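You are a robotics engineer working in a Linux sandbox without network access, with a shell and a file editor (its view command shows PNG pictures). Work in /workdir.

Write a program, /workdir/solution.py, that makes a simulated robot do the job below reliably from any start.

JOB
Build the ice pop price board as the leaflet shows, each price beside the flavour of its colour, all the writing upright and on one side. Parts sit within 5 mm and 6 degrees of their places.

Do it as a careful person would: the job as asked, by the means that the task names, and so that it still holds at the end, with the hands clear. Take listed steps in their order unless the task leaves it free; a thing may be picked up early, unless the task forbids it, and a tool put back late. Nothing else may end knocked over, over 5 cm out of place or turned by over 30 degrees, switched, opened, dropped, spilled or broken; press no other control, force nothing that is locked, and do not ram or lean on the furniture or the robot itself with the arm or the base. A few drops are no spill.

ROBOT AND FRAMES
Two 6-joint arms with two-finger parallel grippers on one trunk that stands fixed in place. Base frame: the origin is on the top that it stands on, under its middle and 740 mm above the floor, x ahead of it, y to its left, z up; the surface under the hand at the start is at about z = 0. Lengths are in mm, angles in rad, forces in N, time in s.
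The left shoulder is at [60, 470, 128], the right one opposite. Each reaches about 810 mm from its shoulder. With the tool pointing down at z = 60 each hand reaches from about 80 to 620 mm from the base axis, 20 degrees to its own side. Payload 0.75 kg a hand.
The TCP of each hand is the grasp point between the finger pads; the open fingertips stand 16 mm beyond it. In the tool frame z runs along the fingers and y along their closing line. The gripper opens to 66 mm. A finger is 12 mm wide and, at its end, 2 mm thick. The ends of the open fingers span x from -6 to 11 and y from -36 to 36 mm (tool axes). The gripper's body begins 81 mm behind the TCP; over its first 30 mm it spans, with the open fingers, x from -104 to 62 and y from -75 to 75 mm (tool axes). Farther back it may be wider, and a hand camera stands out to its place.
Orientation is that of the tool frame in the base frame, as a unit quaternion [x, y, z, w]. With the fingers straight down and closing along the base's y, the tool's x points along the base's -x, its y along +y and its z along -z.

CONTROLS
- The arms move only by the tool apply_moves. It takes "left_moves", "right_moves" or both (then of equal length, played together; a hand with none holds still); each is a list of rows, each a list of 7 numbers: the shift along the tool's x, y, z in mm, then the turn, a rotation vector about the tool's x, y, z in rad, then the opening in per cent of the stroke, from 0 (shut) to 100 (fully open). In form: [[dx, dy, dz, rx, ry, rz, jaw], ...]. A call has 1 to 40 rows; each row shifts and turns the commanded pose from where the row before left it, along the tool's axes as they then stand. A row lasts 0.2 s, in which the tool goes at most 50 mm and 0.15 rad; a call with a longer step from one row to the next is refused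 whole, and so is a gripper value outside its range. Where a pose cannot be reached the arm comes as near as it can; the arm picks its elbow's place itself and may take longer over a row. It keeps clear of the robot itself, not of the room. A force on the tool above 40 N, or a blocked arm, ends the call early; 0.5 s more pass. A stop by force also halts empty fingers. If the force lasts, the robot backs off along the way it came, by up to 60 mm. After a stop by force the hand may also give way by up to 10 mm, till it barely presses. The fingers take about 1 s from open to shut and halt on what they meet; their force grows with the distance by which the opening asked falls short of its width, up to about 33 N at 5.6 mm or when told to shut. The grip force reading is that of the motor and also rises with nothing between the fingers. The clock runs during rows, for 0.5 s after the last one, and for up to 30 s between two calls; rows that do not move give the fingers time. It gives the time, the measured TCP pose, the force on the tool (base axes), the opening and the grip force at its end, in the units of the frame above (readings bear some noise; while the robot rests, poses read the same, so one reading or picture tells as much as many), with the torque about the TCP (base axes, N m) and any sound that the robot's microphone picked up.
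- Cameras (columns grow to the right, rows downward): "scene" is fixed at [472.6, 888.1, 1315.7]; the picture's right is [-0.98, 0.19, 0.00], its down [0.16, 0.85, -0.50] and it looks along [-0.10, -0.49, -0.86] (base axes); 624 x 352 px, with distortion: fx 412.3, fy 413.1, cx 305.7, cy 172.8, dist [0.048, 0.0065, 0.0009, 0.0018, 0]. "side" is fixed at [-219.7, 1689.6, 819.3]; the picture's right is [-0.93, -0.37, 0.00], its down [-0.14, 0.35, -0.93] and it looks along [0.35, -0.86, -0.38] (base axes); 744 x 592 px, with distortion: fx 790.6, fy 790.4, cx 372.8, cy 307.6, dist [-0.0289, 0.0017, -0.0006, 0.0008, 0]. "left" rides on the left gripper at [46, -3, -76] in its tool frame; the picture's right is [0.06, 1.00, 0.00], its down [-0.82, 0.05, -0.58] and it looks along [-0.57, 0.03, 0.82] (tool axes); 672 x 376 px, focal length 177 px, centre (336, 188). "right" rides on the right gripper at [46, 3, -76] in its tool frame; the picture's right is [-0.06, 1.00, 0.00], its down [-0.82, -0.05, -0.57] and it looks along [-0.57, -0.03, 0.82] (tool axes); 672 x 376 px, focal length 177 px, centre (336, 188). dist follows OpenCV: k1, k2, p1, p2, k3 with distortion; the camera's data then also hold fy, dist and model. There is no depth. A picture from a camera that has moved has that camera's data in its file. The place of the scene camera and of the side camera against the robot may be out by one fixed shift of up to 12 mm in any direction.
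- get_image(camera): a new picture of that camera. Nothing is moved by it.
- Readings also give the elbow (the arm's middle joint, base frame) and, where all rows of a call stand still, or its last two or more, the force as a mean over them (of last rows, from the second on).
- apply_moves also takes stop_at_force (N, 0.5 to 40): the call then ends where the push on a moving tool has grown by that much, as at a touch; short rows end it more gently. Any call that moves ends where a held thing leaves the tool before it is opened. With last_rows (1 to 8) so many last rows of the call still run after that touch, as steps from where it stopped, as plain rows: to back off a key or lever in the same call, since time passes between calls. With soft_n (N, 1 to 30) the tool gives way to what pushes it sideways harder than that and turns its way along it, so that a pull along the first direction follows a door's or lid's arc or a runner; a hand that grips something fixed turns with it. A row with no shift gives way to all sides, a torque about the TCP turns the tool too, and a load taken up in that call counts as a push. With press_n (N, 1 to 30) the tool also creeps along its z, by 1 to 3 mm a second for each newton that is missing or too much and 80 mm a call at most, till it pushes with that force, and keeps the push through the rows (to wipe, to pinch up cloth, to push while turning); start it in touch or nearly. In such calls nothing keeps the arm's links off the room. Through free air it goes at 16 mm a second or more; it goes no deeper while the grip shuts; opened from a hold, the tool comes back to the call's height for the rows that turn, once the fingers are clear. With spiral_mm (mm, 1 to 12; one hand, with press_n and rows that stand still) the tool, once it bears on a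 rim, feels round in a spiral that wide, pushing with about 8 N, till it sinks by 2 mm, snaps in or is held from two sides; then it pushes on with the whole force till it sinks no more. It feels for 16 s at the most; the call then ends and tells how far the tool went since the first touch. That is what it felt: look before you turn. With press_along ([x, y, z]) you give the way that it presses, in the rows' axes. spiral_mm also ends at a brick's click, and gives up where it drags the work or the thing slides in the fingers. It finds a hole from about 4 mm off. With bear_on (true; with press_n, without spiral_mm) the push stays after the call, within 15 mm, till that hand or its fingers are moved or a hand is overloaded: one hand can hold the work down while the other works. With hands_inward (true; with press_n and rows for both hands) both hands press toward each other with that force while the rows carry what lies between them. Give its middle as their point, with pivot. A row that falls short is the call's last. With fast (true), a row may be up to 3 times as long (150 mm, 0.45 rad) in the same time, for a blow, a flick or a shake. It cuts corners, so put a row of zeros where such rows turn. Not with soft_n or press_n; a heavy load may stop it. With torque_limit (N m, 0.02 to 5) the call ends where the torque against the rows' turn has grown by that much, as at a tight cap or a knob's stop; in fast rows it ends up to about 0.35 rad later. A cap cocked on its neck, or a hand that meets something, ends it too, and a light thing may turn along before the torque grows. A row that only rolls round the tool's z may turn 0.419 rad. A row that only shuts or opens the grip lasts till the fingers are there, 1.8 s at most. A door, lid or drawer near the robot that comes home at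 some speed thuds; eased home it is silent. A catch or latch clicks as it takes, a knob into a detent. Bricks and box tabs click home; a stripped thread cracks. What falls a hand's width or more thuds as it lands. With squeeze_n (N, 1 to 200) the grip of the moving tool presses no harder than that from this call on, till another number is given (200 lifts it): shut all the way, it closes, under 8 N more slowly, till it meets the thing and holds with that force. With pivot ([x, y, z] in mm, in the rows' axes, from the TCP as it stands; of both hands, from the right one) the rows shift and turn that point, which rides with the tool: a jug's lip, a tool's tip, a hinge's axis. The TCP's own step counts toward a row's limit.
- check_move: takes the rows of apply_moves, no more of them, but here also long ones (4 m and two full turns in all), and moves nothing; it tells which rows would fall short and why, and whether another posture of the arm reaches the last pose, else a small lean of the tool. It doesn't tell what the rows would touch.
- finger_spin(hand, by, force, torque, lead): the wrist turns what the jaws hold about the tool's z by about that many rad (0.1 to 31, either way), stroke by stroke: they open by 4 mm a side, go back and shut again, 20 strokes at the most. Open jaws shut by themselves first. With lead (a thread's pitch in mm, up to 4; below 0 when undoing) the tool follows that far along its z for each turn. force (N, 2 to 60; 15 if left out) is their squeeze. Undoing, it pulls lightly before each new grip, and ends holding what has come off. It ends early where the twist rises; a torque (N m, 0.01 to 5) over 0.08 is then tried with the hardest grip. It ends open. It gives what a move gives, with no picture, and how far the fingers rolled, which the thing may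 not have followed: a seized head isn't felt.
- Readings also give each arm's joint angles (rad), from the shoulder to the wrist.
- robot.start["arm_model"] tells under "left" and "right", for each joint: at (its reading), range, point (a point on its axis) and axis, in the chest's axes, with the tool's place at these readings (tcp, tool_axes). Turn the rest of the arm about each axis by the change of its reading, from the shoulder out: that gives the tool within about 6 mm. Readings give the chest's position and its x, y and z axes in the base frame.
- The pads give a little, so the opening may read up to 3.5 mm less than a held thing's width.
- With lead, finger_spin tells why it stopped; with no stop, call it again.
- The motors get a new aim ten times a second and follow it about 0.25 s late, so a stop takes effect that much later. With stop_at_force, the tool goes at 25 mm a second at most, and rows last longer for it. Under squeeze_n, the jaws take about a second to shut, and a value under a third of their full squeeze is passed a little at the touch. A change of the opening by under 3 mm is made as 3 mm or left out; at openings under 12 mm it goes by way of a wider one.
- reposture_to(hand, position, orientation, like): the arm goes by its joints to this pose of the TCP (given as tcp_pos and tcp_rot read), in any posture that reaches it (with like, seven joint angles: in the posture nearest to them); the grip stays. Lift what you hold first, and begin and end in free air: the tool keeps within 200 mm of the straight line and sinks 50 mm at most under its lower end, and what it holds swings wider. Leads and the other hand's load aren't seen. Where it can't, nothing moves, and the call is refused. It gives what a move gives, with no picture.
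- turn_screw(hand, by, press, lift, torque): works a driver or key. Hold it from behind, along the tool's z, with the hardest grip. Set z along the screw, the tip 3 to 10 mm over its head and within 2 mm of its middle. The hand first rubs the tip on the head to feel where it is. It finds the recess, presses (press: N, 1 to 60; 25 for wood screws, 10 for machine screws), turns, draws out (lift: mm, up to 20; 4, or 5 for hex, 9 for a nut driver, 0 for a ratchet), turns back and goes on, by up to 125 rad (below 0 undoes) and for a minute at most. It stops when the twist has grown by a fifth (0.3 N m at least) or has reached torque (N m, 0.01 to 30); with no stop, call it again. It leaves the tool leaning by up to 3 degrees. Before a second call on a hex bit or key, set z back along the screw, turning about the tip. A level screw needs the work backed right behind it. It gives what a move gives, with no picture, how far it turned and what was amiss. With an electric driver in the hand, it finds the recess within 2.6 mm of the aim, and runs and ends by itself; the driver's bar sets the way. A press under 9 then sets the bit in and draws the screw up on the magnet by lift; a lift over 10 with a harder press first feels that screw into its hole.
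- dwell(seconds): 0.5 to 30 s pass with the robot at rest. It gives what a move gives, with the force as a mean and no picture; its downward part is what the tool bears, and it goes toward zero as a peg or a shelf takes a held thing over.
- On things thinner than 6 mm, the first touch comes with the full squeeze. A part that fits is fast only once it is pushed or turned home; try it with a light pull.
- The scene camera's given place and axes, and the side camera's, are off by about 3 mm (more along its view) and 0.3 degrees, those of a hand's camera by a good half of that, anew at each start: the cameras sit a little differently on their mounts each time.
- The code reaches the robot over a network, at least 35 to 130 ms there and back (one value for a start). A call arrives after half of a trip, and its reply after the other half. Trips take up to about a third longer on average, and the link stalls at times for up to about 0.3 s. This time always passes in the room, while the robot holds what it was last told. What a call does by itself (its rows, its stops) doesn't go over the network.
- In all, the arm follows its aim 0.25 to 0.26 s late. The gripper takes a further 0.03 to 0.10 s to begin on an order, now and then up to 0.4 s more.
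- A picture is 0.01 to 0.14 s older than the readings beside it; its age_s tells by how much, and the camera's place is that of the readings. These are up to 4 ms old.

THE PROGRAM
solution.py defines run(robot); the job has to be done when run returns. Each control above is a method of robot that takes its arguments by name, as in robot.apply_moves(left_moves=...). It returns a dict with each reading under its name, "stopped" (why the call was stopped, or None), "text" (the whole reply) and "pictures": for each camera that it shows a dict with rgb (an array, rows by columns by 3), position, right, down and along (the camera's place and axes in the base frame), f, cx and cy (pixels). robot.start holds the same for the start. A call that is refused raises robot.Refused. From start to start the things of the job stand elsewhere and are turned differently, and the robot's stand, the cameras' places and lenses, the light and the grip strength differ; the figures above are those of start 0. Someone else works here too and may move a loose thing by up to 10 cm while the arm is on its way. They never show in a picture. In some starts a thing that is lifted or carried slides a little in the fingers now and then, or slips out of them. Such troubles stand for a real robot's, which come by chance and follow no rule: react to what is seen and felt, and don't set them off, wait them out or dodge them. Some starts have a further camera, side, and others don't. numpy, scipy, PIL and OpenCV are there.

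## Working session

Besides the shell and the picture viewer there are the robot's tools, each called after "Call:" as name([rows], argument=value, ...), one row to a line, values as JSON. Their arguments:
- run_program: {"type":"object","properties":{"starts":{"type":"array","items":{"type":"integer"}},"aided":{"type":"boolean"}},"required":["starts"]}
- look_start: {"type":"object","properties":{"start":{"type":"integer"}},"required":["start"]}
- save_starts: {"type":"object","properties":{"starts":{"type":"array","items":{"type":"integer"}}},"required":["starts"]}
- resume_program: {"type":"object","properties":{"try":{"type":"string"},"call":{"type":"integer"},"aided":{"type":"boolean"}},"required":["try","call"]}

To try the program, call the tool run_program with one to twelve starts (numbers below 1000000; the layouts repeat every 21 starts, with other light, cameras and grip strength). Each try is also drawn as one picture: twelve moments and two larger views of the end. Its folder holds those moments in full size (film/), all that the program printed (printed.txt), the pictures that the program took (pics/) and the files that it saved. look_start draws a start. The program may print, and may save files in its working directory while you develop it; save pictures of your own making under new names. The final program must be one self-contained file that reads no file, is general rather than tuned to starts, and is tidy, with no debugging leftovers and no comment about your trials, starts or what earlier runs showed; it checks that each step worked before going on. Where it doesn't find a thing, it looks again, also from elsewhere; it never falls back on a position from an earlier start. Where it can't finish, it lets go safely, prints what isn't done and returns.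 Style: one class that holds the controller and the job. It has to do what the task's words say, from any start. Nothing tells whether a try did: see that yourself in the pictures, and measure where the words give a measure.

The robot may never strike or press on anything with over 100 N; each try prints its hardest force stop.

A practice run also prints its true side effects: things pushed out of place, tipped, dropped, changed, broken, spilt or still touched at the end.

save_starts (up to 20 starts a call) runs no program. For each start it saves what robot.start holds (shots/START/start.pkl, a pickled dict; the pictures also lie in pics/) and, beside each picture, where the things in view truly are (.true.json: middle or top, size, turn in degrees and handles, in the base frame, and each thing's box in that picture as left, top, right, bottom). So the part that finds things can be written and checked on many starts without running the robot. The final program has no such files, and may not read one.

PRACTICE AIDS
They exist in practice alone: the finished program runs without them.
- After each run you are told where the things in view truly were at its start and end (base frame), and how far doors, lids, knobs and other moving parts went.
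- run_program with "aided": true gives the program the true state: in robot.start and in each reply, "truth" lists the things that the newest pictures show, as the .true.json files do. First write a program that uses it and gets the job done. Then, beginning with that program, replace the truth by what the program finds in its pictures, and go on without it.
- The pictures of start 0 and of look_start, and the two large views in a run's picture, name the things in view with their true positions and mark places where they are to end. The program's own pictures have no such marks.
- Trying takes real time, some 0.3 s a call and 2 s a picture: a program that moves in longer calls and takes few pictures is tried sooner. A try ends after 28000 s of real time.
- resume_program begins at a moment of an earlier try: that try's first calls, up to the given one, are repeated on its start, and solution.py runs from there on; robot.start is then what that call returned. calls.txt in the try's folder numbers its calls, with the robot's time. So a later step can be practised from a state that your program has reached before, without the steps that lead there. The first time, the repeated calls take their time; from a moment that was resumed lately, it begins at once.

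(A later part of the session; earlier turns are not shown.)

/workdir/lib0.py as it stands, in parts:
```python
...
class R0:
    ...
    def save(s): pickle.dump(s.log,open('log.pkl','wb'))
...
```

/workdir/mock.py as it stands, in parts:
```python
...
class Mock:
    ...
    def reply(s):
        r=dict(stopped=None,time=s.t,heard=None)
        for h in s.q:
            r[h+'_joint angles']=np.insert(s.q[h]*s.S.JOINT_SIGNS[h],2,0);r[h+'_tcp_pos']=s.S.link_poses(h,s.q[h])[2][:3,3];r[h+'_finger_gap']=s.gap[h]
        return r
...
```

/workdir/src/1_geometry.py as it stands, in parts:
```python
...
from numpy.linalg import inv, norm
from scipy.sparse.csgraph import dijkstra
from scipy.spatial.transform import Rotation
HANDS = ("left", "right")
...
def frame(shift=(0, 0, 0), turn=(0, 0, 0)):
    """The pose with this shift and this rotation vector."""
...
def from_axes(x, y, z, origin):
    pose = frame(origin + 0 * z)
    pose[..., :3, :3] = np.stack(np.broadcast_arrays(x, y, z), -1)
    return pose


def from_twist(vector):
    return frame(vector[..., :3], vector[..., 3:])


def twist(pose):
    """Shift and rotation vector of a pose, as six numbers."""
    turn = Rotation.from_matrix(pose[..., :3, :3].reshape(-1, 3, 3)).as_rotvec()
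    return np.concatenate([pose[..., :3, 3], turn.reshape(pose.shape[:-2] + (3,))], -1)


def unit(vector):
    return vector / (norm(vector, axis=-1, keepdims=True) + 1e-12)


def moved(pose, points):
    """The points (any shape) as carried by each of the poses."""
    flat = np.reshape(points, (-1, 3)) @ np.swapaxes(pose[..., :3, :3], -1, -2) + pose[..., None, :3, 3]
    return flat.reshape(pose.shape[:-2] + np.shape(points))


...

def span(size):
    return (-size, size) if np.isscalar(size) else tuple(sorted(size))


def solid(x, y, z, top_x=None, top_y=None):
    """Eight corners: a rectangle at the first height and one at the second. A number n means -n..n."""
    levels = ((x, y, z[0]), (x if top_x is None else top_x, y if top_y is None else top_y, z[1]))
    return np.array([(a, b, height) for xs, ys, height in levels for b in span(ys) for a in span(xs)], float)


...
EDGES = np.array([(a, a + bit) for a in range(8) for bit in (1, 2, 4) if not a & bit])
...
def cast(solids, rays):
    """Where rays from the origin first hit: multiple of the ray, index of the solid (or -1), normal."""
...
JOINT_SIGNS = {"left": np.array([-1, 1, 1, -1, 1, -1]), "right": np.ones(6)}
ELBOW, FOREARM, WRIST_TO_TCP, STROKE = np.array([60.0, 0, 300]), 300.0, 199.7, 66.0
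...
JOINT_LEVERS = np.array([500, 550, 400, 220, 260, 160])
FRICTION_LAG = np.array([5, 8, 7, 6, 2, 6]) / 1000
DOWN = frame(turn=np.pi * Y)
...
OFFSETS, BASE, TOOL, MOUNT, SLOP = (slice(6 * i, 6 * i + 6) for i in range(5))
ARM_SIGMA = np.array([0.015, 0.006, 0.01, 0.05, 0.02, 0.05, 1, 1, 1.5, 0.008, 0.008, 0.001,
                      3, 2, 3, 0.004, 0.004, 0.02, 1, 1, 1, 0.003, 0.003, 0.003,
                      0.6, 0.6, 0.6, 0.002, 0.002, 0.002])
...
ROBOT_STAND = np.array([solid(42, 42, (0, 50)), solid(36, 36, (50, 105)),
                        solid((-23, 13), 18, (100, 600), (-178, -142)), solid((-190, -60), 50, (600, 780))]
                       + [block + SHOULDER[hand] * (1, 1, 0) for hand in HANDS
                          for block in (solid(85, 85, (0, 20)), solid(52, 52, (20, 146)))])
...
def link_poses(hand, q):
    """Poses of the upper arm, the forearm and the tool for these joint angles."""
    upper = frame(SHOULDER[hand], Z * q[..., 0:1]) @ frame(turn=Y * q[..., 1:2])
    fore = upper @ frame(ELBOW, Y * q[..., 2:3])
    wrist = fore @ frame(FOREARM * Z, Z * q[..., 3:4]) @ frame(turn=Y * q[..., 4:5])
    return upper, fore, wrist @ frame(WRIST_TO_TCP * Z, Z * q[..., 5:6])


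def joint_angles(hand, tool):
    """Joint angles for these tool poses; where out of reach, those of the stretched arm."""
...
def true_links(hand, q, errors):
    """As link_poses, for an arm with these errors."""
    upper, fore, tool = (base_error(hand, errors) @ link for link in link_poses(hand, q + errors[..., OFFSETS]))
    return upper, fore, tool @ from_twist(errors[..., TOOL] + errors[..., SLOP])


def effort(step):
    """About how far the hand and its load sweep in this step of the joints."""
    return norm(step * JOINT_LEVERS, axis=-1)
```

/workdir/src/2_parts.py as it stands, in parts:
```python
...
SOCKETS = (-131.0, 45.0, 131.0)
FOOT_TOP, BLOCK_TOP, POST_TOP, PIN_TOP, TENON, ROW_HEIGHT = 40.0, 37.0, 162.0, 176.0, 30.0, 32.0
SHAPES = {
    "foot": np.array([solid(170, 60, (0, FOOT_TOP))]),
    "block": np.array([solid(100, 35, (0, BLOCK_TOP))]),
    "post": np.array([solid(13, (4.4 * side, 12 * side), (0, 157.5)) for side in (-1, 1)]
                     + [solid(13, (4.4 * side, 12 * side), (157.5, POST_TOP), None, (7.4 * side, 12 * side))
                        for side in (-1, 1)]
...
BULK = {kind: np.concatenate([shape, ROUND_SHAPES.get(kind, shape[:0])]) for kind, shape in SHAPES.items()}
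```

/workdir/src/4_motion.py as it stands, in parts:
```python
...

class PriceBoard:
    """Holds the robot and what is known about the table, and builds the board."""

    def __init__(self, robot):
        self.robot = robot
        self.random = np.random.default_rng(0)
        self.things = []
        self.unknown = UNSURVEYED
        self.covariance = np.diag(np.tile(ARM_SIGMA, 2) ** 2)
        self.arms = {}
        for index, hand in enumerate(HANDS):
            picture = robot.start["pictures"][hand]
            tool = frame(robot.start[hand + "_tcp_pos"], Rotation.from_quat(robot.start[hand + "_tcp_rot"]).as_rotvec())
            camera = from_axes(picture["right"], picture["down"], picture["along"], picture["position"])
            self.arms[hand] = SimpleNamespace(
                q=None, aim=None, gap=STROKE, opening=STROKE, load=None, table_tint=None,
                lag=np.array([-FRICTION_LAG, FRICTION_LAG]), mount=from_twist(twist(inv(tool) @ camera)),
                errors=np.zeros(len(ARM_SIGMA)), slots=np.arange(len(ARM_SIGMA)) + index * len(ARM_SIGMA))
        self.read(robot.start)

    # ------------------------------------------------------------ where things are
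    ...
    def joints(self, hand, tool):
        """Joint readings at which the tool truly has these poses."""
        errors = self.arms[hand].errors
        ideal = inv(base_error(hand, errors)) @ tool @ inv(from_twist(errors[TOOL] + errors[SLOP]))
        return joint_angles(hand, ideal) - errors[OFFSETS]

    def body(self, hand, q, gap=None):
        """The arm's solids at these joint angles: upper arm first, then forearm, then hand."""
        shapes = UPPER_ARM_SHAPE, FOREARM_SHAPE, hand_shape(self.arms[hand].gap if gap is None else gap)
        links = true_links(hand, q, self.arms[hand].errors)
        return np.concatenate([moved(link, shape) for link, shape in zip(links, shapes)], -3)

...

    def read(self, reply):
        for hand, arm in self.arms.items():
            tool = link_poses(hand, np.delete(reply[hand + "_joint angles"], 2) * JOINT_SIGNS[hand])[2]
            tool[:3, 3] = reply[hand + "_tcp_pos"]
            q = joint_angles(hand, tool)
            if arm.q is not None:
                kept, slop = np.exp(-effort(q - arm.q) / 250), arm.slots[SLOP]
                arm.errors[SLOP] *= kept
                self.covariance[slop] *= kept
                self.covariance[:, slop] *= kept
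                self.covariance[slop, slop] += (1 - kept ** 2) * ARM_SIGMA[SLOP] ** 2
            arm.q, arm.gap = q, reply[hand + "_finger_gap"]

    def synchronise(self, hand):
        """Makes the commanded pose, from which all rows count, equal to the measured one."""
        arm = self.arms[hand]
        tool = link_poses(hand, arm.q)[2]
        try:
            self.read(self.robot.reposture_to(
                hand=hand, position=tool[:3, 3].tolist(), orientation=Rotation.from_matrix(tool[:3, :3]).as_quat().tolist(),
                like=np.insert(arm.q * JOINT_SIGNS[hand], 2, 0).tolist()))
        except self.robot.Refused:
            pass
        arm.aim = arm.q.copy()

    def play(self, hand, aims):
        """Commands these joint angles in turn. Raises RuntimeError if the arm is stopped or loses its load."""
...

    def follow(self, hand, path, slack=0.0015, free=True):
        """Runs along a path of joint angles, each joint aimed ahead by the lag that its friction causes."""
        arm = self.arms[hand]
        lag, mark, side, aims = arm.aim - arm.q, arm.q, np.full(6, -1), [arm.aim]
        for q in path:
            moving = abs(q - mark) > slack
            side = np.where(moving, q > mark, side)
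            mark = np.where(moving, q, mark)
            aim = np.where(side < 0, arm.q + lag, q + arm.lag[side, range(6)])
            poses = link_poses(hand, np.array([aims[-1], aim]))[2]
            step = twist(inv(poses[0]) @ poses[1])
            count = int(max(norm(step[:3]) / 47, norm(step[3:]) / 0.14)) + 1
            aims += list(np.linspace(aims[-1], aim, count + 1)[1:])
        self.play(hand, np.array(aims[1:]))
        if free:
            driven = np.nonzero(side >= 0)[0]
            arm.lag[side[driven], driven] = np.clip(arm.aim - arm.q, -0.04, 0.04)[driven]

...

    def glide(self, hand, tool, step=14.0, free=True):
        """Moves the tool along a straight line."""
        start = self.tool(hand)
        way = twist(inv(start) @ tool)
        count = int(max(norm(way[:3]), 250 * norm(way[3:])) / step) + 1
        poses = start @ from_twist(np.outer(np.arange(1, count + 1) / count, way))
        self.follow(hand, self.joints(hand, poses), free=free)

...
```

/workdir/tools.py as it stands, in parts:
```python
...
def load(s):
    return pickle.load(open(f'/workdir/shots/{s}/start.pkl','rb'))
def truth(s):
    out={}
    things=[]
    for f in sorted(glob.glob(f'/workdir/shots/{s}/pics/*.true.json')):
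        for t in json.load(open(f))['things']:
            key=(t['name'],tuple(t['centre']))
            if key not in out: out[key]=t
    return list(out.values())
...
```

```bash
cd /workdir/src && cat > 3_pictures.py <<'E'
# ---------------------------------------------------------------- pictures

PROFILE_STEP = 0.5


def to_pixels(view, points):
    return points[..., :2] / np.maximum(points[..., 2:], 1e-3) * view.focal + view.centre


def to_rays(view, pixels):
    return np.concatenate([(pixels - view.centre) / view.focal, np.ones(pixels.shape[:-1] + (1,))], -1)


def in_picture(view, points, border=4):
    pixels, size = to_pixels(view, points), np.array(view.image.shape[1::-1])
    return (points[..., 2] > 10) & (pixels > border).all(-1) & (pixels < size - 1 - border).all(-1)


def sample(image, pixels, how=cv2.INTER_LINEAR):
    return cv2.remap(image, pixels.astype(np.float32), None, how, borderMode=cv2.BORDER_REPLICATE)


def across(solids, rays):
    """Which of the solids (in a camera's frame) may lie on any of the rays."""
    low, high = rays[:, :2].min(0), rays[:, :2].max(0)
    flat, depth = solids[..., :2], solids[..., 2:]
    return ~((flat < low * depth).all(1) | (flat > high * depth).all(1) | (depth < 0).all(1)).any(1)


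def visible_edges(view, relative, kind, others):
    """Points on the thing's edges that the camera should see, with their normals in the picture."""
    lines = moved(relative, LINES[kind])
    counts = norm(lines[:, 1] - lines[:, 0], axis=1) * view.focal / np.maximum(norm(lines, axis=2).min(1), 40) / 3
    counts = np.clip(counts, 1, 50).astype(int)
    line = np.repeat(np.arange(len(lines)), counts)
    share = np.concatenate([(np.arange(count) + 0.5) / count for count in counts])
    points = lines[line, 0] + share[:, None] * (lines[line, 1] - lines[line, 0])
    keep = in_picture(view, points)
    if keep.sum() < 10:
        return None
    line, points = line[keep], points[keep]
    pixels = to_pixels(view, points)
    normals = unit(to_pixels(view, points + 0.1 * unit(lines[line, 1] - lines[line, 0])) - pixels)[:, ::-1] * (1, -1)

    # An edge counts where it parts two surfaces, each of which fills the next pixels.
    rays = to_rays(view, pixels + np.array([-2, -0.03, 0.03, 2])[:, None, None] * normals).reshape(-1, 3)
    own = moved(relative, BULK[kind])
    depth, index, facing = cast(np.concatenate([own, others[across(others, rays)]]), rays)
    depth, index, facing = depth.reshape(4, -1), index.reshape(4, -1), facing.reshape(4, -1, 3)
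    mine = (index >= 0) & (index < len(own))

    def same(a, b):
        flush = ((facing[a] * facing[b]).sum(1) > 0.98) & (abs(depth[a] - depth[b]) < 0.2 * points[:, 2])
        return np.where(mine[a] | mine[b], mine[a] & mine[b] & flush, True)

    drawn = line >= len(SHAPES[kind]) * len(EDGES)
    keep = ((abs(depth[1:3].min(0) - points[:, 2]) < 0.7) & (~same(1, 2) | drawn) & same(0, 1) & same(2, 3)
            & (mine[1] | mine[2]) & (mine | (depth > points[:, 2] - 1)).all(0)
            & ~(mine & (index >= len(SHAPES[kind]))).any(0))
    if keep.sum() < 10:
        return None
    normals = (normals * np.where(mine[1], 1, -1)[:, None])[keep]
    points, line = points[keep], line[keep]
    slope = np.hstack([normals, -(normals * points[:, :2]).sum(1, keepdims=True) / points[:, 2:]])
    slope = slope * view.focal / points[:, 2:] @ relative[:3, :3]
    return SimpleNamespace(
        pixels=pixels[keep], normals=normals, outline=(mine[1] != mine[2])[keep], drawn=drawn[keep],
        share=1 / np.sqrt(np.maximum(np.bincount(line)[line], 6) / 6),
        jacobian=np.hstack([slope, np.cross(moved(inv(relative), points), slope)]))


def edge_profiles(view, edges, colour, reach):
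    """Along each normal: offsets, the steepness of the picture, and how well it suits an edge of this colour."""
    offsets = np.arange(-reach - 2, reach + 2.01, PROFILE_STEP)
    spots = edges.pixels[:, None] + offsets[:, None] * edges.normals[:, None]
    sideways = edges.normals[:, None, ::-1] * (1, -1)
    values = sum(sample(view.image, spots + side * sideways, cv2.INTER_CUBIC) for side in (-1, 0, 1)) / 3
    light = values[:, 2:-6] + values[:, 6:-2] + 0.02
    steepness = norm(values[:, 5:-3] - values[:, 3:-5], axis=2)
    contrast = norm((values[:, 5:-3] - values[:, 3:-5]) / light, axis=2)
    own = sample(view.colours[colour], spots)
    inner, outer = own[:, :-8], own[:, 8:]
    suits = np.where(edges.outline[:, None], (0.15 + 0.85 * inner) * (1 - 0.6 * outer),
                     np.where(edges.drawn[:, None], np.maximum(inner, outer), 0.4 * inner * outer))
    return offsets[4:-4], steepness, np.clip((contrast - 0.015) / 0.08, 0, 1) * suits


def search_edges(edges, offsets, merit, prior, random):
    """The twist within the prior that puts most edges on good places."""
    some = random.permutation(len(merit))[:150]
    jacobian, merit, share = edges.jacobian[some], merit[some], edges.share[some]
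    mean, spread, stiffness = np.zeros(6), prior, inv(prior)
    for _ in range(8):
        size = np.sqrt(((jacobian @ spread) * jacobian).sum(1).mean())
        width = int(max(1.5, 0.6 * size) / PROFILE_STEP)
        smooth = grey_dilation(merit, structure=-np.linspace(-1, 1, 2 * width + 1)[None] ** 2)
        guesses = mean + random.normal(size=(1200, 6)) @ np.linalg.cholesky(spread).T
        index = np.rint((guesses @ jacobian.T - offsets[0]) / PROFILE_STEP).clip(0, len(offsets) - 1).astype(int)
        score = 60 * smooth[np.arange(len(some)), index] @ share / share.sum() - ((guesses @ stiffness) * guesses).sum(1) / 2
        best = guesses[np.argsort(-score)[:30]]
        mean, spread = best[:10].mean(0), np.cov(best.T) + 1e-4 * prior
        if size < 0.7:
            break
    return mean


def nearest_edges(offsets, steepness, merit, expected):
    """The offset of the best steep place near each expected one, and its merit."""
    left, middle, right = steepness[:, :-2], steepness[:, 1:-1], steepness[:, 2:]
    worth = ((middle >= left) & (middle > right)) * merit[:, 1:-1]
    pick = np.arange(len(merit)), (worth * np.exp(-((offsets[1:-1] - expected[:, None]) / 1.3) ** 2)).argmax(1)
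    fine = (left[pick] - right[pick]) / np.minimum(left[pick] - 2 * middle[pick] + right[pick], -1e-9) / 2
    return offsets[1:-1][pick[1]] + PROFILE_STEP * fine.clip(-1, 1), worth[pick]


def fit_edges(view, relative, thing, prior, others, random):
    """Fits the thing to the picture: the twist from its expected pose, the information gained, the share of
    its outline that was found. None if too little of it can be seen."""
    change, stiffness = np.zeros(6), inv(prior)
    for attempt in range(4):
        edges = visible_edges(view, relative @ from_twist(change), thing.kind, others)
        if edges is None:
            return None
        jacobian, step = edges.jacobian, np.zeros(6)
        size = 0 if attempt else np.sqrt(np.percentile(((jacobian @ prior) * jacobian).sum(1), 90))
        offsets, steepness, merit = edge_profiles(view, edges, thing.colour, int(np.clip(3 * size, 4, 60)))
        if size > 0.7:
            step = search_edges(edges, offsets, merit, prior, random)
        for width in (1.5, 1.0, 0.7, 0.6):
            found, worth = nearest_edges(offsets, steepness, merit, jacobian @ step)
            weight = edges.share * worth / (1 + ((found - jacobian @ step) / width) ** 2) ** 2 / 0.4 ** 2
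            information = jacobian.T @ (jacobian * weight[:, None])
            step = np.linalg.solve(information + stiffness, jacobian.T @ (weight * found) - stiffness @ change)
        change = twist(from_twist(change) @ from_twist(step))
        if abs(jacobian @ step).max() < 1.5:
            break
    matched = (abs(found - jacobian @ step) < 1) & (worth > 0.2)
    share = edges.share * edges.outline
    return SimpleNamespace(change=change, information=information, size=share.sum(),
                           support=share @ matched / (share.sum() + 1e-9), edges=edges, matched=matched, res=found - jacobian @ step)


E
python - <<'E'
s=open('1_geometry.py').read()
s=s.replace("from scipy.sparse.csgraph","from scipy.ndimage import grey_dilation\nfrom scipy.sparse.csgraph")
s=s.replace("FRICTION_LAG = np.array([5, 8, 7, 6, 2, 6]) / 1000","FRICTION_LAG = np.array([4.5, 9, 6, 3, 3, 5]) / 1000")
open('1_geometry.py','w').write(s)
s=open('2_parts.py').read()
s=s.rstrip('\n')+'''
LINES = {kind: shape[:, EDGES].reshape(-1, 2, 3) for kind, shape in SHAPES.items()}
LINES["foot"] = np.concatenate([LINES["foot"]] + [solid(7.6, 9.8, (FOOT_TOP, 0))[[(0, 1), (1, 3), (3, 2), (2, 0)], :] + x * X
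                                                  for x in SOCKETS])


'''
open('2_parts.py','w').write(s)
s=open('4_motion.py').read()
s=s.replace('''            tool = frame(robot.start[hand + "_tcp_pos"], Rotation.from_quat(robot.start[hand + "_tcp_rot"]).as_rotvec())
            camera = from_axes(picture["right"], picture["down"], picture["along"], picture["position"])
            self.arms[hand] = SimpleNamespace(
                q=None, aim=None, gap=STROKE, opening=STROKE, load=None, table_tint=None,
                lag=np.array([-FRICTION_LAG, FRICTION_LAG]), mount=from_twist(twist(inv(tool) @ camera)),
''','''            tool = read_tool(robot.start, hand)
            self.arms[hand] = SimpleNamespace(
                q=joint_angles(hand, tool), aim=None, gap=STROKE, opening=STROKE, load=None, table_tint=None,
                mount=inv(tool) @ read_camera(picture), lag=np.stack([np.zeros(6), FRICTION_LAG], 1),
                lag_covariance=np.tile(np.diag([0.006, 0.002]) ** 2, (6, 1, 1)),
''')
s=s.replace('''        self.read(robot.start)
''','')
s=s.replace('''class PriceBoard:''','''def read_tool(reply, hand):
    tool = link_poses(hand, np.delete(reply[hand + "_joint angles"], 2) * JOINT_SIGNS[hand])[2]
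    tool[:3, 3] = reply[hand + "_tcp_pos"]
    return tool


def read_camera(picture):
    return from_twist(twist(from_axes(picture["right"], picture["down"], picture["along"], picture["position"])))


class PriceBoard:''')
a=s.index("    def read(self, reply):");b=s.index("    def synchronise")
s=s[:a]+'''    def read(self, reply):
        for hand, arm in self.arms.items():
            self.note_joints(hand, joint_angles(hand, read_tool(reply, hand)))
            arm.gap = reply[hand + "_finger_gap"]

    def note_joints(self, hand, q):
        """Takes a new reading; the farther the arm has come, the less is known of its changing error."""
        arm = self.arms[hand]
        way, slop = effort(q - arm.q), arm.slots[SLOP]
        kept = np.exp(-way / 250)
        arm.errors[SLOP] *= kept
        self.covariance[slop] *= kept
        self.covariance[:, slop] *= kept
        self.covariance[slop, slop] += (1 - kept ** 2) * ARM_SIGMA[SLOP] ** 2
        arm.lag_covariance[:, 0, 0] += way * 0.0002 ** 2
        arm.q = q

'''+s[b:]
a=s.index("    def follow(self");b=s.index("    def glide")
s=s[:a]+'''    def follow(self, hand, path, slack=0.002, free=True):
        """Runs along a path of joint angles. A joint lags its aim by its sag plus, against the way that it goes,
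        its friction: both are made up for, and learnt anew from each move through free air."""
        arm = self.arms[hand]
        mark, side, aims = arm.q, np.zeros(6), [arm.aim]
        for q in path:
            moving = abs(q - mark) > slack
            side = np.where(moving, np.sign(q - mark), side)
            mark = np.where(moving, q, mark)
            aim = q + arm.lag[:, 0] + side * arm.lag[:, 1]
            poses = link_poses(hand, np.array([aims[-1], aim]))[2]
            step = twist(inv(poses[0]) @ poses[1])
            count = int(max(norm(step[:3]) / 47, norm(step[3:]) / 0.14)) + 1
            aims += list(np.linspace(aims[-1], aim, count + 1)[1:])
        self.play(hand, np.array(aims[1:] + aims[-1:]))
        for joint in np.nonzero(side * free)[0]:
            covariance, weights = arm.lag_covariance[joint], np.array([1, side[joint]])
            covariance[0, 0] += 0.001 ** 2
            gain = covariance @ weights / (weights @ covariance @ weights + 0.002 ** 2)
            arm.lag[joint] += gain * np.clip(arm.aim[joint] - arm.q[joint] - weights @ arm.lag[joint], -0.02, 0.02)
            covariance -= np.outer(gain, weights @ covariance)

    def settle(self, hand, tool, tolerance=1.2, tries=4):
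        """Corrects the pose until the tool is this near to the given one."""
        for _ in range(tries):
            miss = twist(inv(tool) @ self.tool(hand))
            if max(norm(miss[:3]), 90 * norm(miss[3:])) < tolerance:
                return
            self.follow(hand, [self.joints(hand, tool)], slack=0.001)

'''+s[b:]
open('4_motion.py','w').write(s)
E
cat > 5_seeing.py <<'E'
    # ------------------------------------------------------------ the filter

    def add_thing(self, name, kind, colour):
        size = len(self.covariance)
        self.covariance = block_diag(self.covariance, np.eye(6))
        thing = SimpleNamespace(name=name, kind=kind, colour=colour, pose=None, holder=None, slots=size + np.arange(6))
        self.things.append(thing)
        return thing

    def believe(self, thing, pose, doubt):
        """Starts the thing's estimate anew at this pose, with this covariance."""
        thing.pose = pose
        self.covariance[thing.slots] = self.covariance[:, thing.slots] = 0
        self.loosen(thing, doubt)

    def loosen(self, thing, doubt):
        self.covariance[np.ix_(thing.slots, thing.slots)] += doubt

    def camera(self, view, errors=None):
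        errors = self.arms[view.hand].errors if errors is None else errors
        tool = true_links(view.hand, view.q[view.hand], errors)[2]
        return tool @ self.arms[view.hand].mount @ from_twist(errors[..., MOUNT])

    def expected(self, view, thing):
        """The thing's pose in the camera's frame, and how its twist depends on the filter's state."""
        def relative(errors):
            carrier = true_links(thing.holder, view.q[thing.holder], errors[thing.holder])[2] if thing.holder else np.eye(4)
            return inv(self.camera(view, errors[view.hand])) @ carrier @ thing.pose

        now = {hand: arm.errors for hand, arm in self.arms.items()}
        pose, slopes = relative(now), np.zeros((6, len(self.covariance)))
        slopes[:, thing.slots] = np.eye(6)
        for hand in {view.hand, thing.holder} - {None}:
            nudged = relative({**now, hand: now[hand] + 1e-5 * np.eye(len(ARM_SIGMA))})
            slopes[:, self.arms[hand].slots] = twist(inv(pose) @ nudged).T / 1e-5
        return pose, slopes

    def scenery(self, view, without=None):
        """All known solids but one thing's, in the camera's frame."""
        solids = [ROBOT_STAND] + [self.body(hand, view.q[hand], view.gap[hand] + 2) for hand in HANDS]
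        solids += [moved(self.pose(thing), BULK[thing.kind]) for thing in self.things
                   if thing.pose is not None and thing is not without]
        return moved(inv(self.camera(view)), np.concatenate(solids))

    def match(self, view, thing, doubt=0):
        """Fits the thing to the view, within what is known of it and some further doubt."""
        relative, slopes = self.expected(view, thing)
        prior = slopes @ self.covariance @ slopes.T + MODEL_DOUBT + doubt
        fit = fit_edges(view, relative, thing, prior, self.scenery(view, thing), self.random)
        if fit is None or fit.size < 6:
            return None
        fit.slopes, fit.prior = slopes, prior
        fit.good = fit.support > 0.6 and fit.change @ np.linalg.solve(prior, fit.change) < 30
        return fit

    def accept(self, fit):
        gain = self.covariance @ fit.slopes.T @ inv(fit.prior)
        self.covariance -= gain @ (fit.prior - inv(inv(fit.prior) + fit.information)) @ gain.T
        self.covariance = (self.covariance + self.covariance.T) / 2
        change = gain @ fit.change
        for arm in self.arms.values():
            arm.errors += change[arm.slots]
        for thing in self.things:
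            if thing.pose is not None:
                thing.pose = thing.pose @ from_twist(change[thing.slots])

E
python - <<'E'
s=open('1_geometry.py').read()
s=s.replace("from scipy.ndimage","from scipy.linalg import block_diag\nfrom scipy.ndimage")
s=s.replace('''def span(size):''','''def doubt_of(shift, turn, axes=np.eye(4)):
    """The covariance of a twist that has these standard deviations along and about the given axes."""
    carry = block_diag(axes[:3, :3], axes[:3, :3])
    carry[:3, 3:] = np.cross(axes[:3, 3], axes[:3, :3].T).T
    return carry @ np.diag(np.r_[shift * np.ones(3), turn * np.ones(3)] ** 2) @ carry.T


def span(size):''')
open('1_geometry.py','w').write(s)
s=open('2_parts.py').read()
s=s.rstrip('\n')+'\nMODEL_DOUBT = doubt_of(0.12, 0.001)\n\n\n'
open('2_parts.py','w').write(s)
E
cd .. && cat > devlib.py <<'E'
import types,glob,pickle,numpy as np,cv2
from tools import *
np.set_printoptions(precision=2,suppress=True,linewidth=200)
def build(*extra):
    src=''.join(open(f).read() for f in sorted(glob.glob('/workdir/src/[0-9]_*.py')))+''.join(extra)
    open('/tmp/built.py','w').write(src);m=types.ModuleType('S');exec(compile(src,'/tmp/built.py','exec'),m.__dict__);return m
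COL=dict(coconut='white',strawberry='pink',mango='yellow',chocolate='brown',lime='green')
def true_things(S,start):
    out=[]
    for t in truth(start%21):
        n=t['name'];k=next((k for k in('foot','block','post','headboard','slat','tile','leaflet') if k in n),None)
        if not k: continue
        c=dict(foot='foot',block='block',post='post',headboard='blue',leaflet='white').get(k) or COL.get(n.split()[0],n.split()[0])
        out.append((k,c,S.frame([*t['centre'][:2],t['foot_top_z'][0]+(30 if k=='post' else 0)],np.radians(t['yaw'])*S.Z)))
    return out
def overlay(rgb,fits,k=2):
    im=cv2.resize(rgb,None,fx=k,fy=k,interpolation=cv2.INTER_CUBIC)
    for f in fits:
        for u,m,o in zip(f.edges.pixels,f.matched,f.edges.outline):
            cv2.circle(im,tuple(np.rint(((u+.5)*k-.5)*16).astype(int)),14,((0,255,255) if f.good else (255,160,0)) if m else (255,0,0) if o else (128,0,255),-1,cv2.LINE_AA,4)
    return im
E
cat > b1.py <<'E'
from devlib import *
import time,sys,collections
S=build();NS=types.SimpleNamespace
out={}
for f in sorted(glob.glob('runs/005_*/log.pkl')):
    st=int(f.split('start')[1].split('/')[0]);D=pickle.load(open(f,'rb'));b=S.PriceBoard(NS(start=D['start']));t0=time.time()
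    for k,c,P in true_things(S,st):
        t=b.add_thing(c+' '+k,k,c);b.believe(t,P,S.doubt_of((.3,.3,.05),(.001,.001,.005)))
    rec=[];bad=0;n=0
    for rep in range(2):
      rec=[];bad=0
      for v in D['views']:
        p=v['pic'];h=v['hand'];v['q'][h]=S.joint_angles(h,S.read_camera(p)@S.inv(b.arms[h].mount))
        img=((p['rgb']/255.)**2.2).astype(np.float32);dark=(p['rgb'].astype(int).sum(2)<330)&(p['rgb'][...,0]>1.3*p['rgb'][...,1])
        col=collections.defaultdict(lambda:np.full(img.shape[:2],.7,np.float32));col['foot']=dark.astype(np.float32)
        view=NS(hand=h,q=v['q'],gap=v['gap'],image=img,colours=col,focal=p['f'],centre=np.array([p['cx'],p['cy']])-.5)
        b.arms[h].q=v['q'][h]+1;b.note_joints(h,v['q'][h]);fits=[]
        for t in b.things:
            if t.kind=='leaflet':continue
            fit=b.match(view,t)
            if fit:
                fits.append(fit);fit.kind=t.kind
                if fit.good:b.accept(fit)
                else:bad+=1
        rec.append((v,b.camera(view),b.scenery(view),fits))
    print(st,'bad',bad,'of',sum(len(r[3]) for r in rec),'%.0fs'%(time.time()-t0),'rms %.2f'%np.concatenate([f.res[f.matched] for r in rec for f in r[3]]).std(),[(a.errors[:6]*1e3).round() for a in b.arms.values()])
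    out[st]=(rec,[(t.kind,t.colour,t.pose) for t in b.things])
pickle.dump(out,open('cal.pkl','wb'))
E
python b1.py
```

```text
0 bad 2 of 179 2s rms 0.25 [array([ -6.,  -4.,  -4.,  12., -20.,  44.]), array([-10.,  -4.,  -5.,  30.,  33.,  -2.])]
10 bad 9 of 165 2s rms 0.26 [array([ 15.,  -6., -13.,   1.,  43.,  66.]), array([  4.,   5., -10., -17.,  14.,  -6.])]
11 bad 0 of 176 3s rms 0.30 [array([ 13.,  -0., -10., -31.,  51.,  23.]), array([ 16.,   3.,   1., -39., -18.,  12.])]
12 bad 7 of 162 2s rms 0.27 [array([-7.,  1., -1., 31., 28., 30.]), array([  6.,  -3.,  -0., -14.,  19.,  16.])]
16 bad 0 of 161 2s rms 0.24 [array([  8.,   6.,   3., -34., -10., -33.]), array([ 16.,  -1.,  -7., -43., -23., -10.])]
19 bad 0 of 180 3s rms 0.25 [array([ 12.,   8.,  -1., -36.,  12., -37.]), array([-17.,   3.,   4.,  59.,  -0., -36.])]
2 bad 0 of 175 2s rms 0.23 [array([  36.,    5.,   -4., -102.,   14.,    2.]), array([  3.,   2.,   2.,  -4., -17.,  57.])]
3 bad 0 of 175 2s rms 0.24 [array([  3.,   7., -10.,   7.,  46.,   4.]), array([ 11.,   3.,  -8., -39.,  20.,  25.])]
5 bad 5 of 184 3s rms 0.25 [array([-18.,  -6.,  -2.,  39., -37.,  76.]), array([ 14.,   8.,  -5., -46.,  21., -39.])]
6 bad 1 of 176 3s rms 0.25 [array([ 16.,   3.,  -6., -57., -21.,  42.]), array([  9.,   3.,  -3., -31.,   2.,   6.])]
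7 bad 6 of 148 2s rms 0.32 [array([ 12.,   2.,  -2., -50., -22.,   9.]), array([ 12.,   0.,   7., -70.,   5., -47.])]
9 bad 1 of 171 3s rms 0.24 [array([  7.,   2.,  -4., -25.,   4., -17.]), array([-17.,   0.,  -5.,  43.,  54., -30.])]
```

```bash
cd /workdir && cat > b2.py <<'E'
from devlib import *
S=build();NS=types.SimpleNamespace
out=pickle.load(open('cal.pkl','rb'));rows=[]
names=['table','robot','foot','block','post','green','brown','yellow','pink','white','blue']
u,v=np.meshgrid(np.arange(0,672,2),np.arange(0,200,2));rays=np.stack([(u+.5-336)/177.4,(v+.5-188)/177.4,1+0*u],-1).reshape(-1,3)
labs={}
for st,(rec,things) in out.items():
    tt=[]
    for i,(vw,C,sc,fits) in enumerate(rec):
        nth=sum(len(S.BULK[k]) for k,c,P in things);ids=np.array([1]*(len(sc)-nth)+[-1 if k=='leaflet' else names.index(c) for k,c,P in things for _ in S.BULK[k]]+[0])
        idx=np.concatenate([(lambda m:np.r_[np.nonzero(m)[0],-1][S.cast(sc[m],r)[1]])(S.across(sc,r)|(np.arange(len(sc))==0)) for r in np.array_split(rays,20)]);lab=ids[idx]
        d=rays@C[:3,:3].T;P=C[:3,3]+d*(-C[2,3]/d[:,2:]);lab[(lab==0)&~((d[:,2]<0)&(P[:,0]>0)&(P[:,0]<480)&(abs(P[:,1])<560))]=-1
        lab=lab.reshape(u.shape).astype(np.float32);k=np.ones((3,3));lab[cv2.erode(lab,k)!=cv2.dilate(lab,k)]=-1
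        rgb=vw['pic']['rgb'][v,u];tab=np.median(rgb[lab==0],0);tt.append(tab)
        for c in range(len(names)):
            px=rgb[lab==c];px=px[np.random.permutation(len(px))[:150]]
            rows+=[np.c_[np.full(len(px),c),px,np.tile(tab,(len(px),1)),np.full(len(px),st)]]
    tt=np.array(tt)
    for a in(tt[:10],tt[10:]):print(st,'table',a.mean(0).round(),'G range',a[:,1].min(),a[:,1].max(),'chroma sd',np.log(a[:,[0,2]]/a[:,1:2]).std(0).round(3),end=' | ')
    print()
R=np.vstack(rows);np.save('colours.npy',R)
rel=R[:,1:4]/R[:,4:7];hsv=cv2.cvtColor(rel[None].astype(np.float32),cv2.COLOR_RGB2HSV)[0];hsv[:,0]=(hsv[:,0]+90)%360-90
for c,n in enumerate(names): m=R[:,0]==c;print('%-7s'%n,m.sum(),*[np.percentile(hsv[m,j],[2,10,50,90,98]) for j in range(3)])
cols=[(200,200,150),(90,90,90),(160,0,0),(255,90,0),(255,190,120),(0,200,0),(120,0,200),(255,255,0),(255,80,200),(255,255,255),(0,100,255)]
im=np.zeros((700,1500,3),np.uint8);p=np.random.permutation(len(R))[:120000];L=np.log(rel+.02)
for i in p:
    a,b=L[i,0]-L[i,1],L[i,2]-L[i,1]
    for x,y in((300+a*280,400-b*260),(1000+a*350,100-L[i,0]*250)):
        if 0<=x<1500 and 0<=y<700:im[int(y),int(x)]=cols[int(R[i,0])]
save('a',im)
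E
python b2.py
```

```text
0 table [209. 193. 156.] G range 175.0 212.0 chroma sd [0.01 0.02] | 0 table [187. 171. 138.] G range 153.0 189.0 chroma sd [0.01 0.02] | 
10 table [152. 147. 121.] G range 131.0 163.0 chroma sd [0.01 0.01] | 10 table [178. 160. 130.] G range 133.0 173.0 chroma sd [0.01 0.03] | 
11 table [189. 162. 120.] G range 122.0 194.0 chroma sd [0.02 0.03] | 11 table [183. 162. 120.] G range 140.0 179.0 chroma sd [0.01 0.01] | 
12 table [194. 184. 151.] G range 145.0 201.0 chroma sd [0.02 0.03] | 12 table [194. 182. 149.] G range 163.0 200.0 chroma sd [0.   0.01] | 
16 table [201. 183. 148.] G range 173.0 204.0 chroma sd [0.01 0.01] | 16 table [193. 182. 150.] G range 164.0 193.0 chroma sd [0.01 0.01] | 
19 table [188. 173. 139.] G range 162.0 183.0 chroma sd [0.01 0.02] | 19 table [160. 151. 123.] G range 142.0 161.0 chroma sd [0.01 0.01] | 
2 table [196. 176. 132.] G range 164.0 180.0 chroma sd [0.   0.01] | 2 table [194. 182. 145.] G range 170.0 200.0 chroma sd [0.   0.01] | 
3 table [180. 167. 133.] G range 147.0 189.0 chroma sd [0.01 0.03] | 3 table [180. 174. 141.] G range 168.0 187.0 chroma sd [0.01 0.02] | 
5 table [194. 180. 154.] G range 169.0 188.0 chroma sd [0.01 0.01] | 5 table [199. 195. 178.] G range 179.0 209.0 chroma sd [0.01 0.01] | 
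6 table [194. 179. 136.] G range 169.0 187.0 chroma sd [0.01 0.01] | 6 table [188. 178. 140.] G range 167.0 205.5 chroma sd [0.01 0.01] | 
7 table [163. 157. 134.] G range 141.0 172.0 chroma sd [0.01 0.02] | 7 table [209. 195. 162.] G range 184.0 201.0 chroma sd [0.   0.01] | 
9 table [166. 154. 128.] G range 132.0 169.0 chroma sd [0.01 0.02] | 9 table [153. 146. 126.] G range 132.0 157.0 chroma sd [0.01 0.02] | 
table   35759 [-60.    23.79  97.78 235.94 255.  ] [0.   0.01 0.03 0.1  0.2 ] [0.51 0.81 1.01 1.12 1.22]
robot   36000 [-78.64  -0.76 226.15 247.83 262.86] [0.02 0.05 0.16 0.42 0.57] [0.11 0.14 0.26 0.96 1.29]
foot    26603 [-35.06 -10.39   8.21  16.18  19.56] [0.16 0.22 0.35 0.5  0.57] [0.19 0.33 0.49 0.65 0.72]
block   14882 [ 0.63  8.52 17.3  22.75 24.87] [0.26 0.33 0.46 0.58 0.64] [0.23 0.3  0.45 0.63 0.73]
post    15818 [ 9.31 18.87 25.07 28.13 30.43] [0.27 0.4  0.54 0.67 0.88] [0.12 0.22 0.54 0.8  0.9 ]
green   18207 [ 95.33 101.65 108.44 113.74 119.05] [0.21 0.5  0.61 0.72 0.86] [0.28 0.38 0.86 0.95 1.01]
brown   19584 [-24.84  -5.83   6.32  17.17  28.22] [0.07 0.23 0.36 0.51 0.65] [0.15 0.22 0.42 0.56 0.85]
yellow  17476 [34.57 38.94 50.23 52.96 53.77] [0.65 0.73 0.86 0.95 1.  ] [0.32 0.54 1.11 1.2  1.25]
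pink    21342 [-72.09 -42.45 -35.27 -20.16  -7.02] [0.19 0.5  0.62 0.69 0.76] [0.38 0.58 1.04 1.19 1.27]
white   17517 [  0.   224.73 228.64 231.47 242.74] [0.05 0.12 0.19 0.23 0.26] [0.35 0.75 1.37 1.56 1.67]
blue    18279 [226.51 227.78 229.15 230.64 231.88] [0.24 0.71 0.79 0.84 0.88] [0.38 0.46 0.66 0.98 1.16]
```

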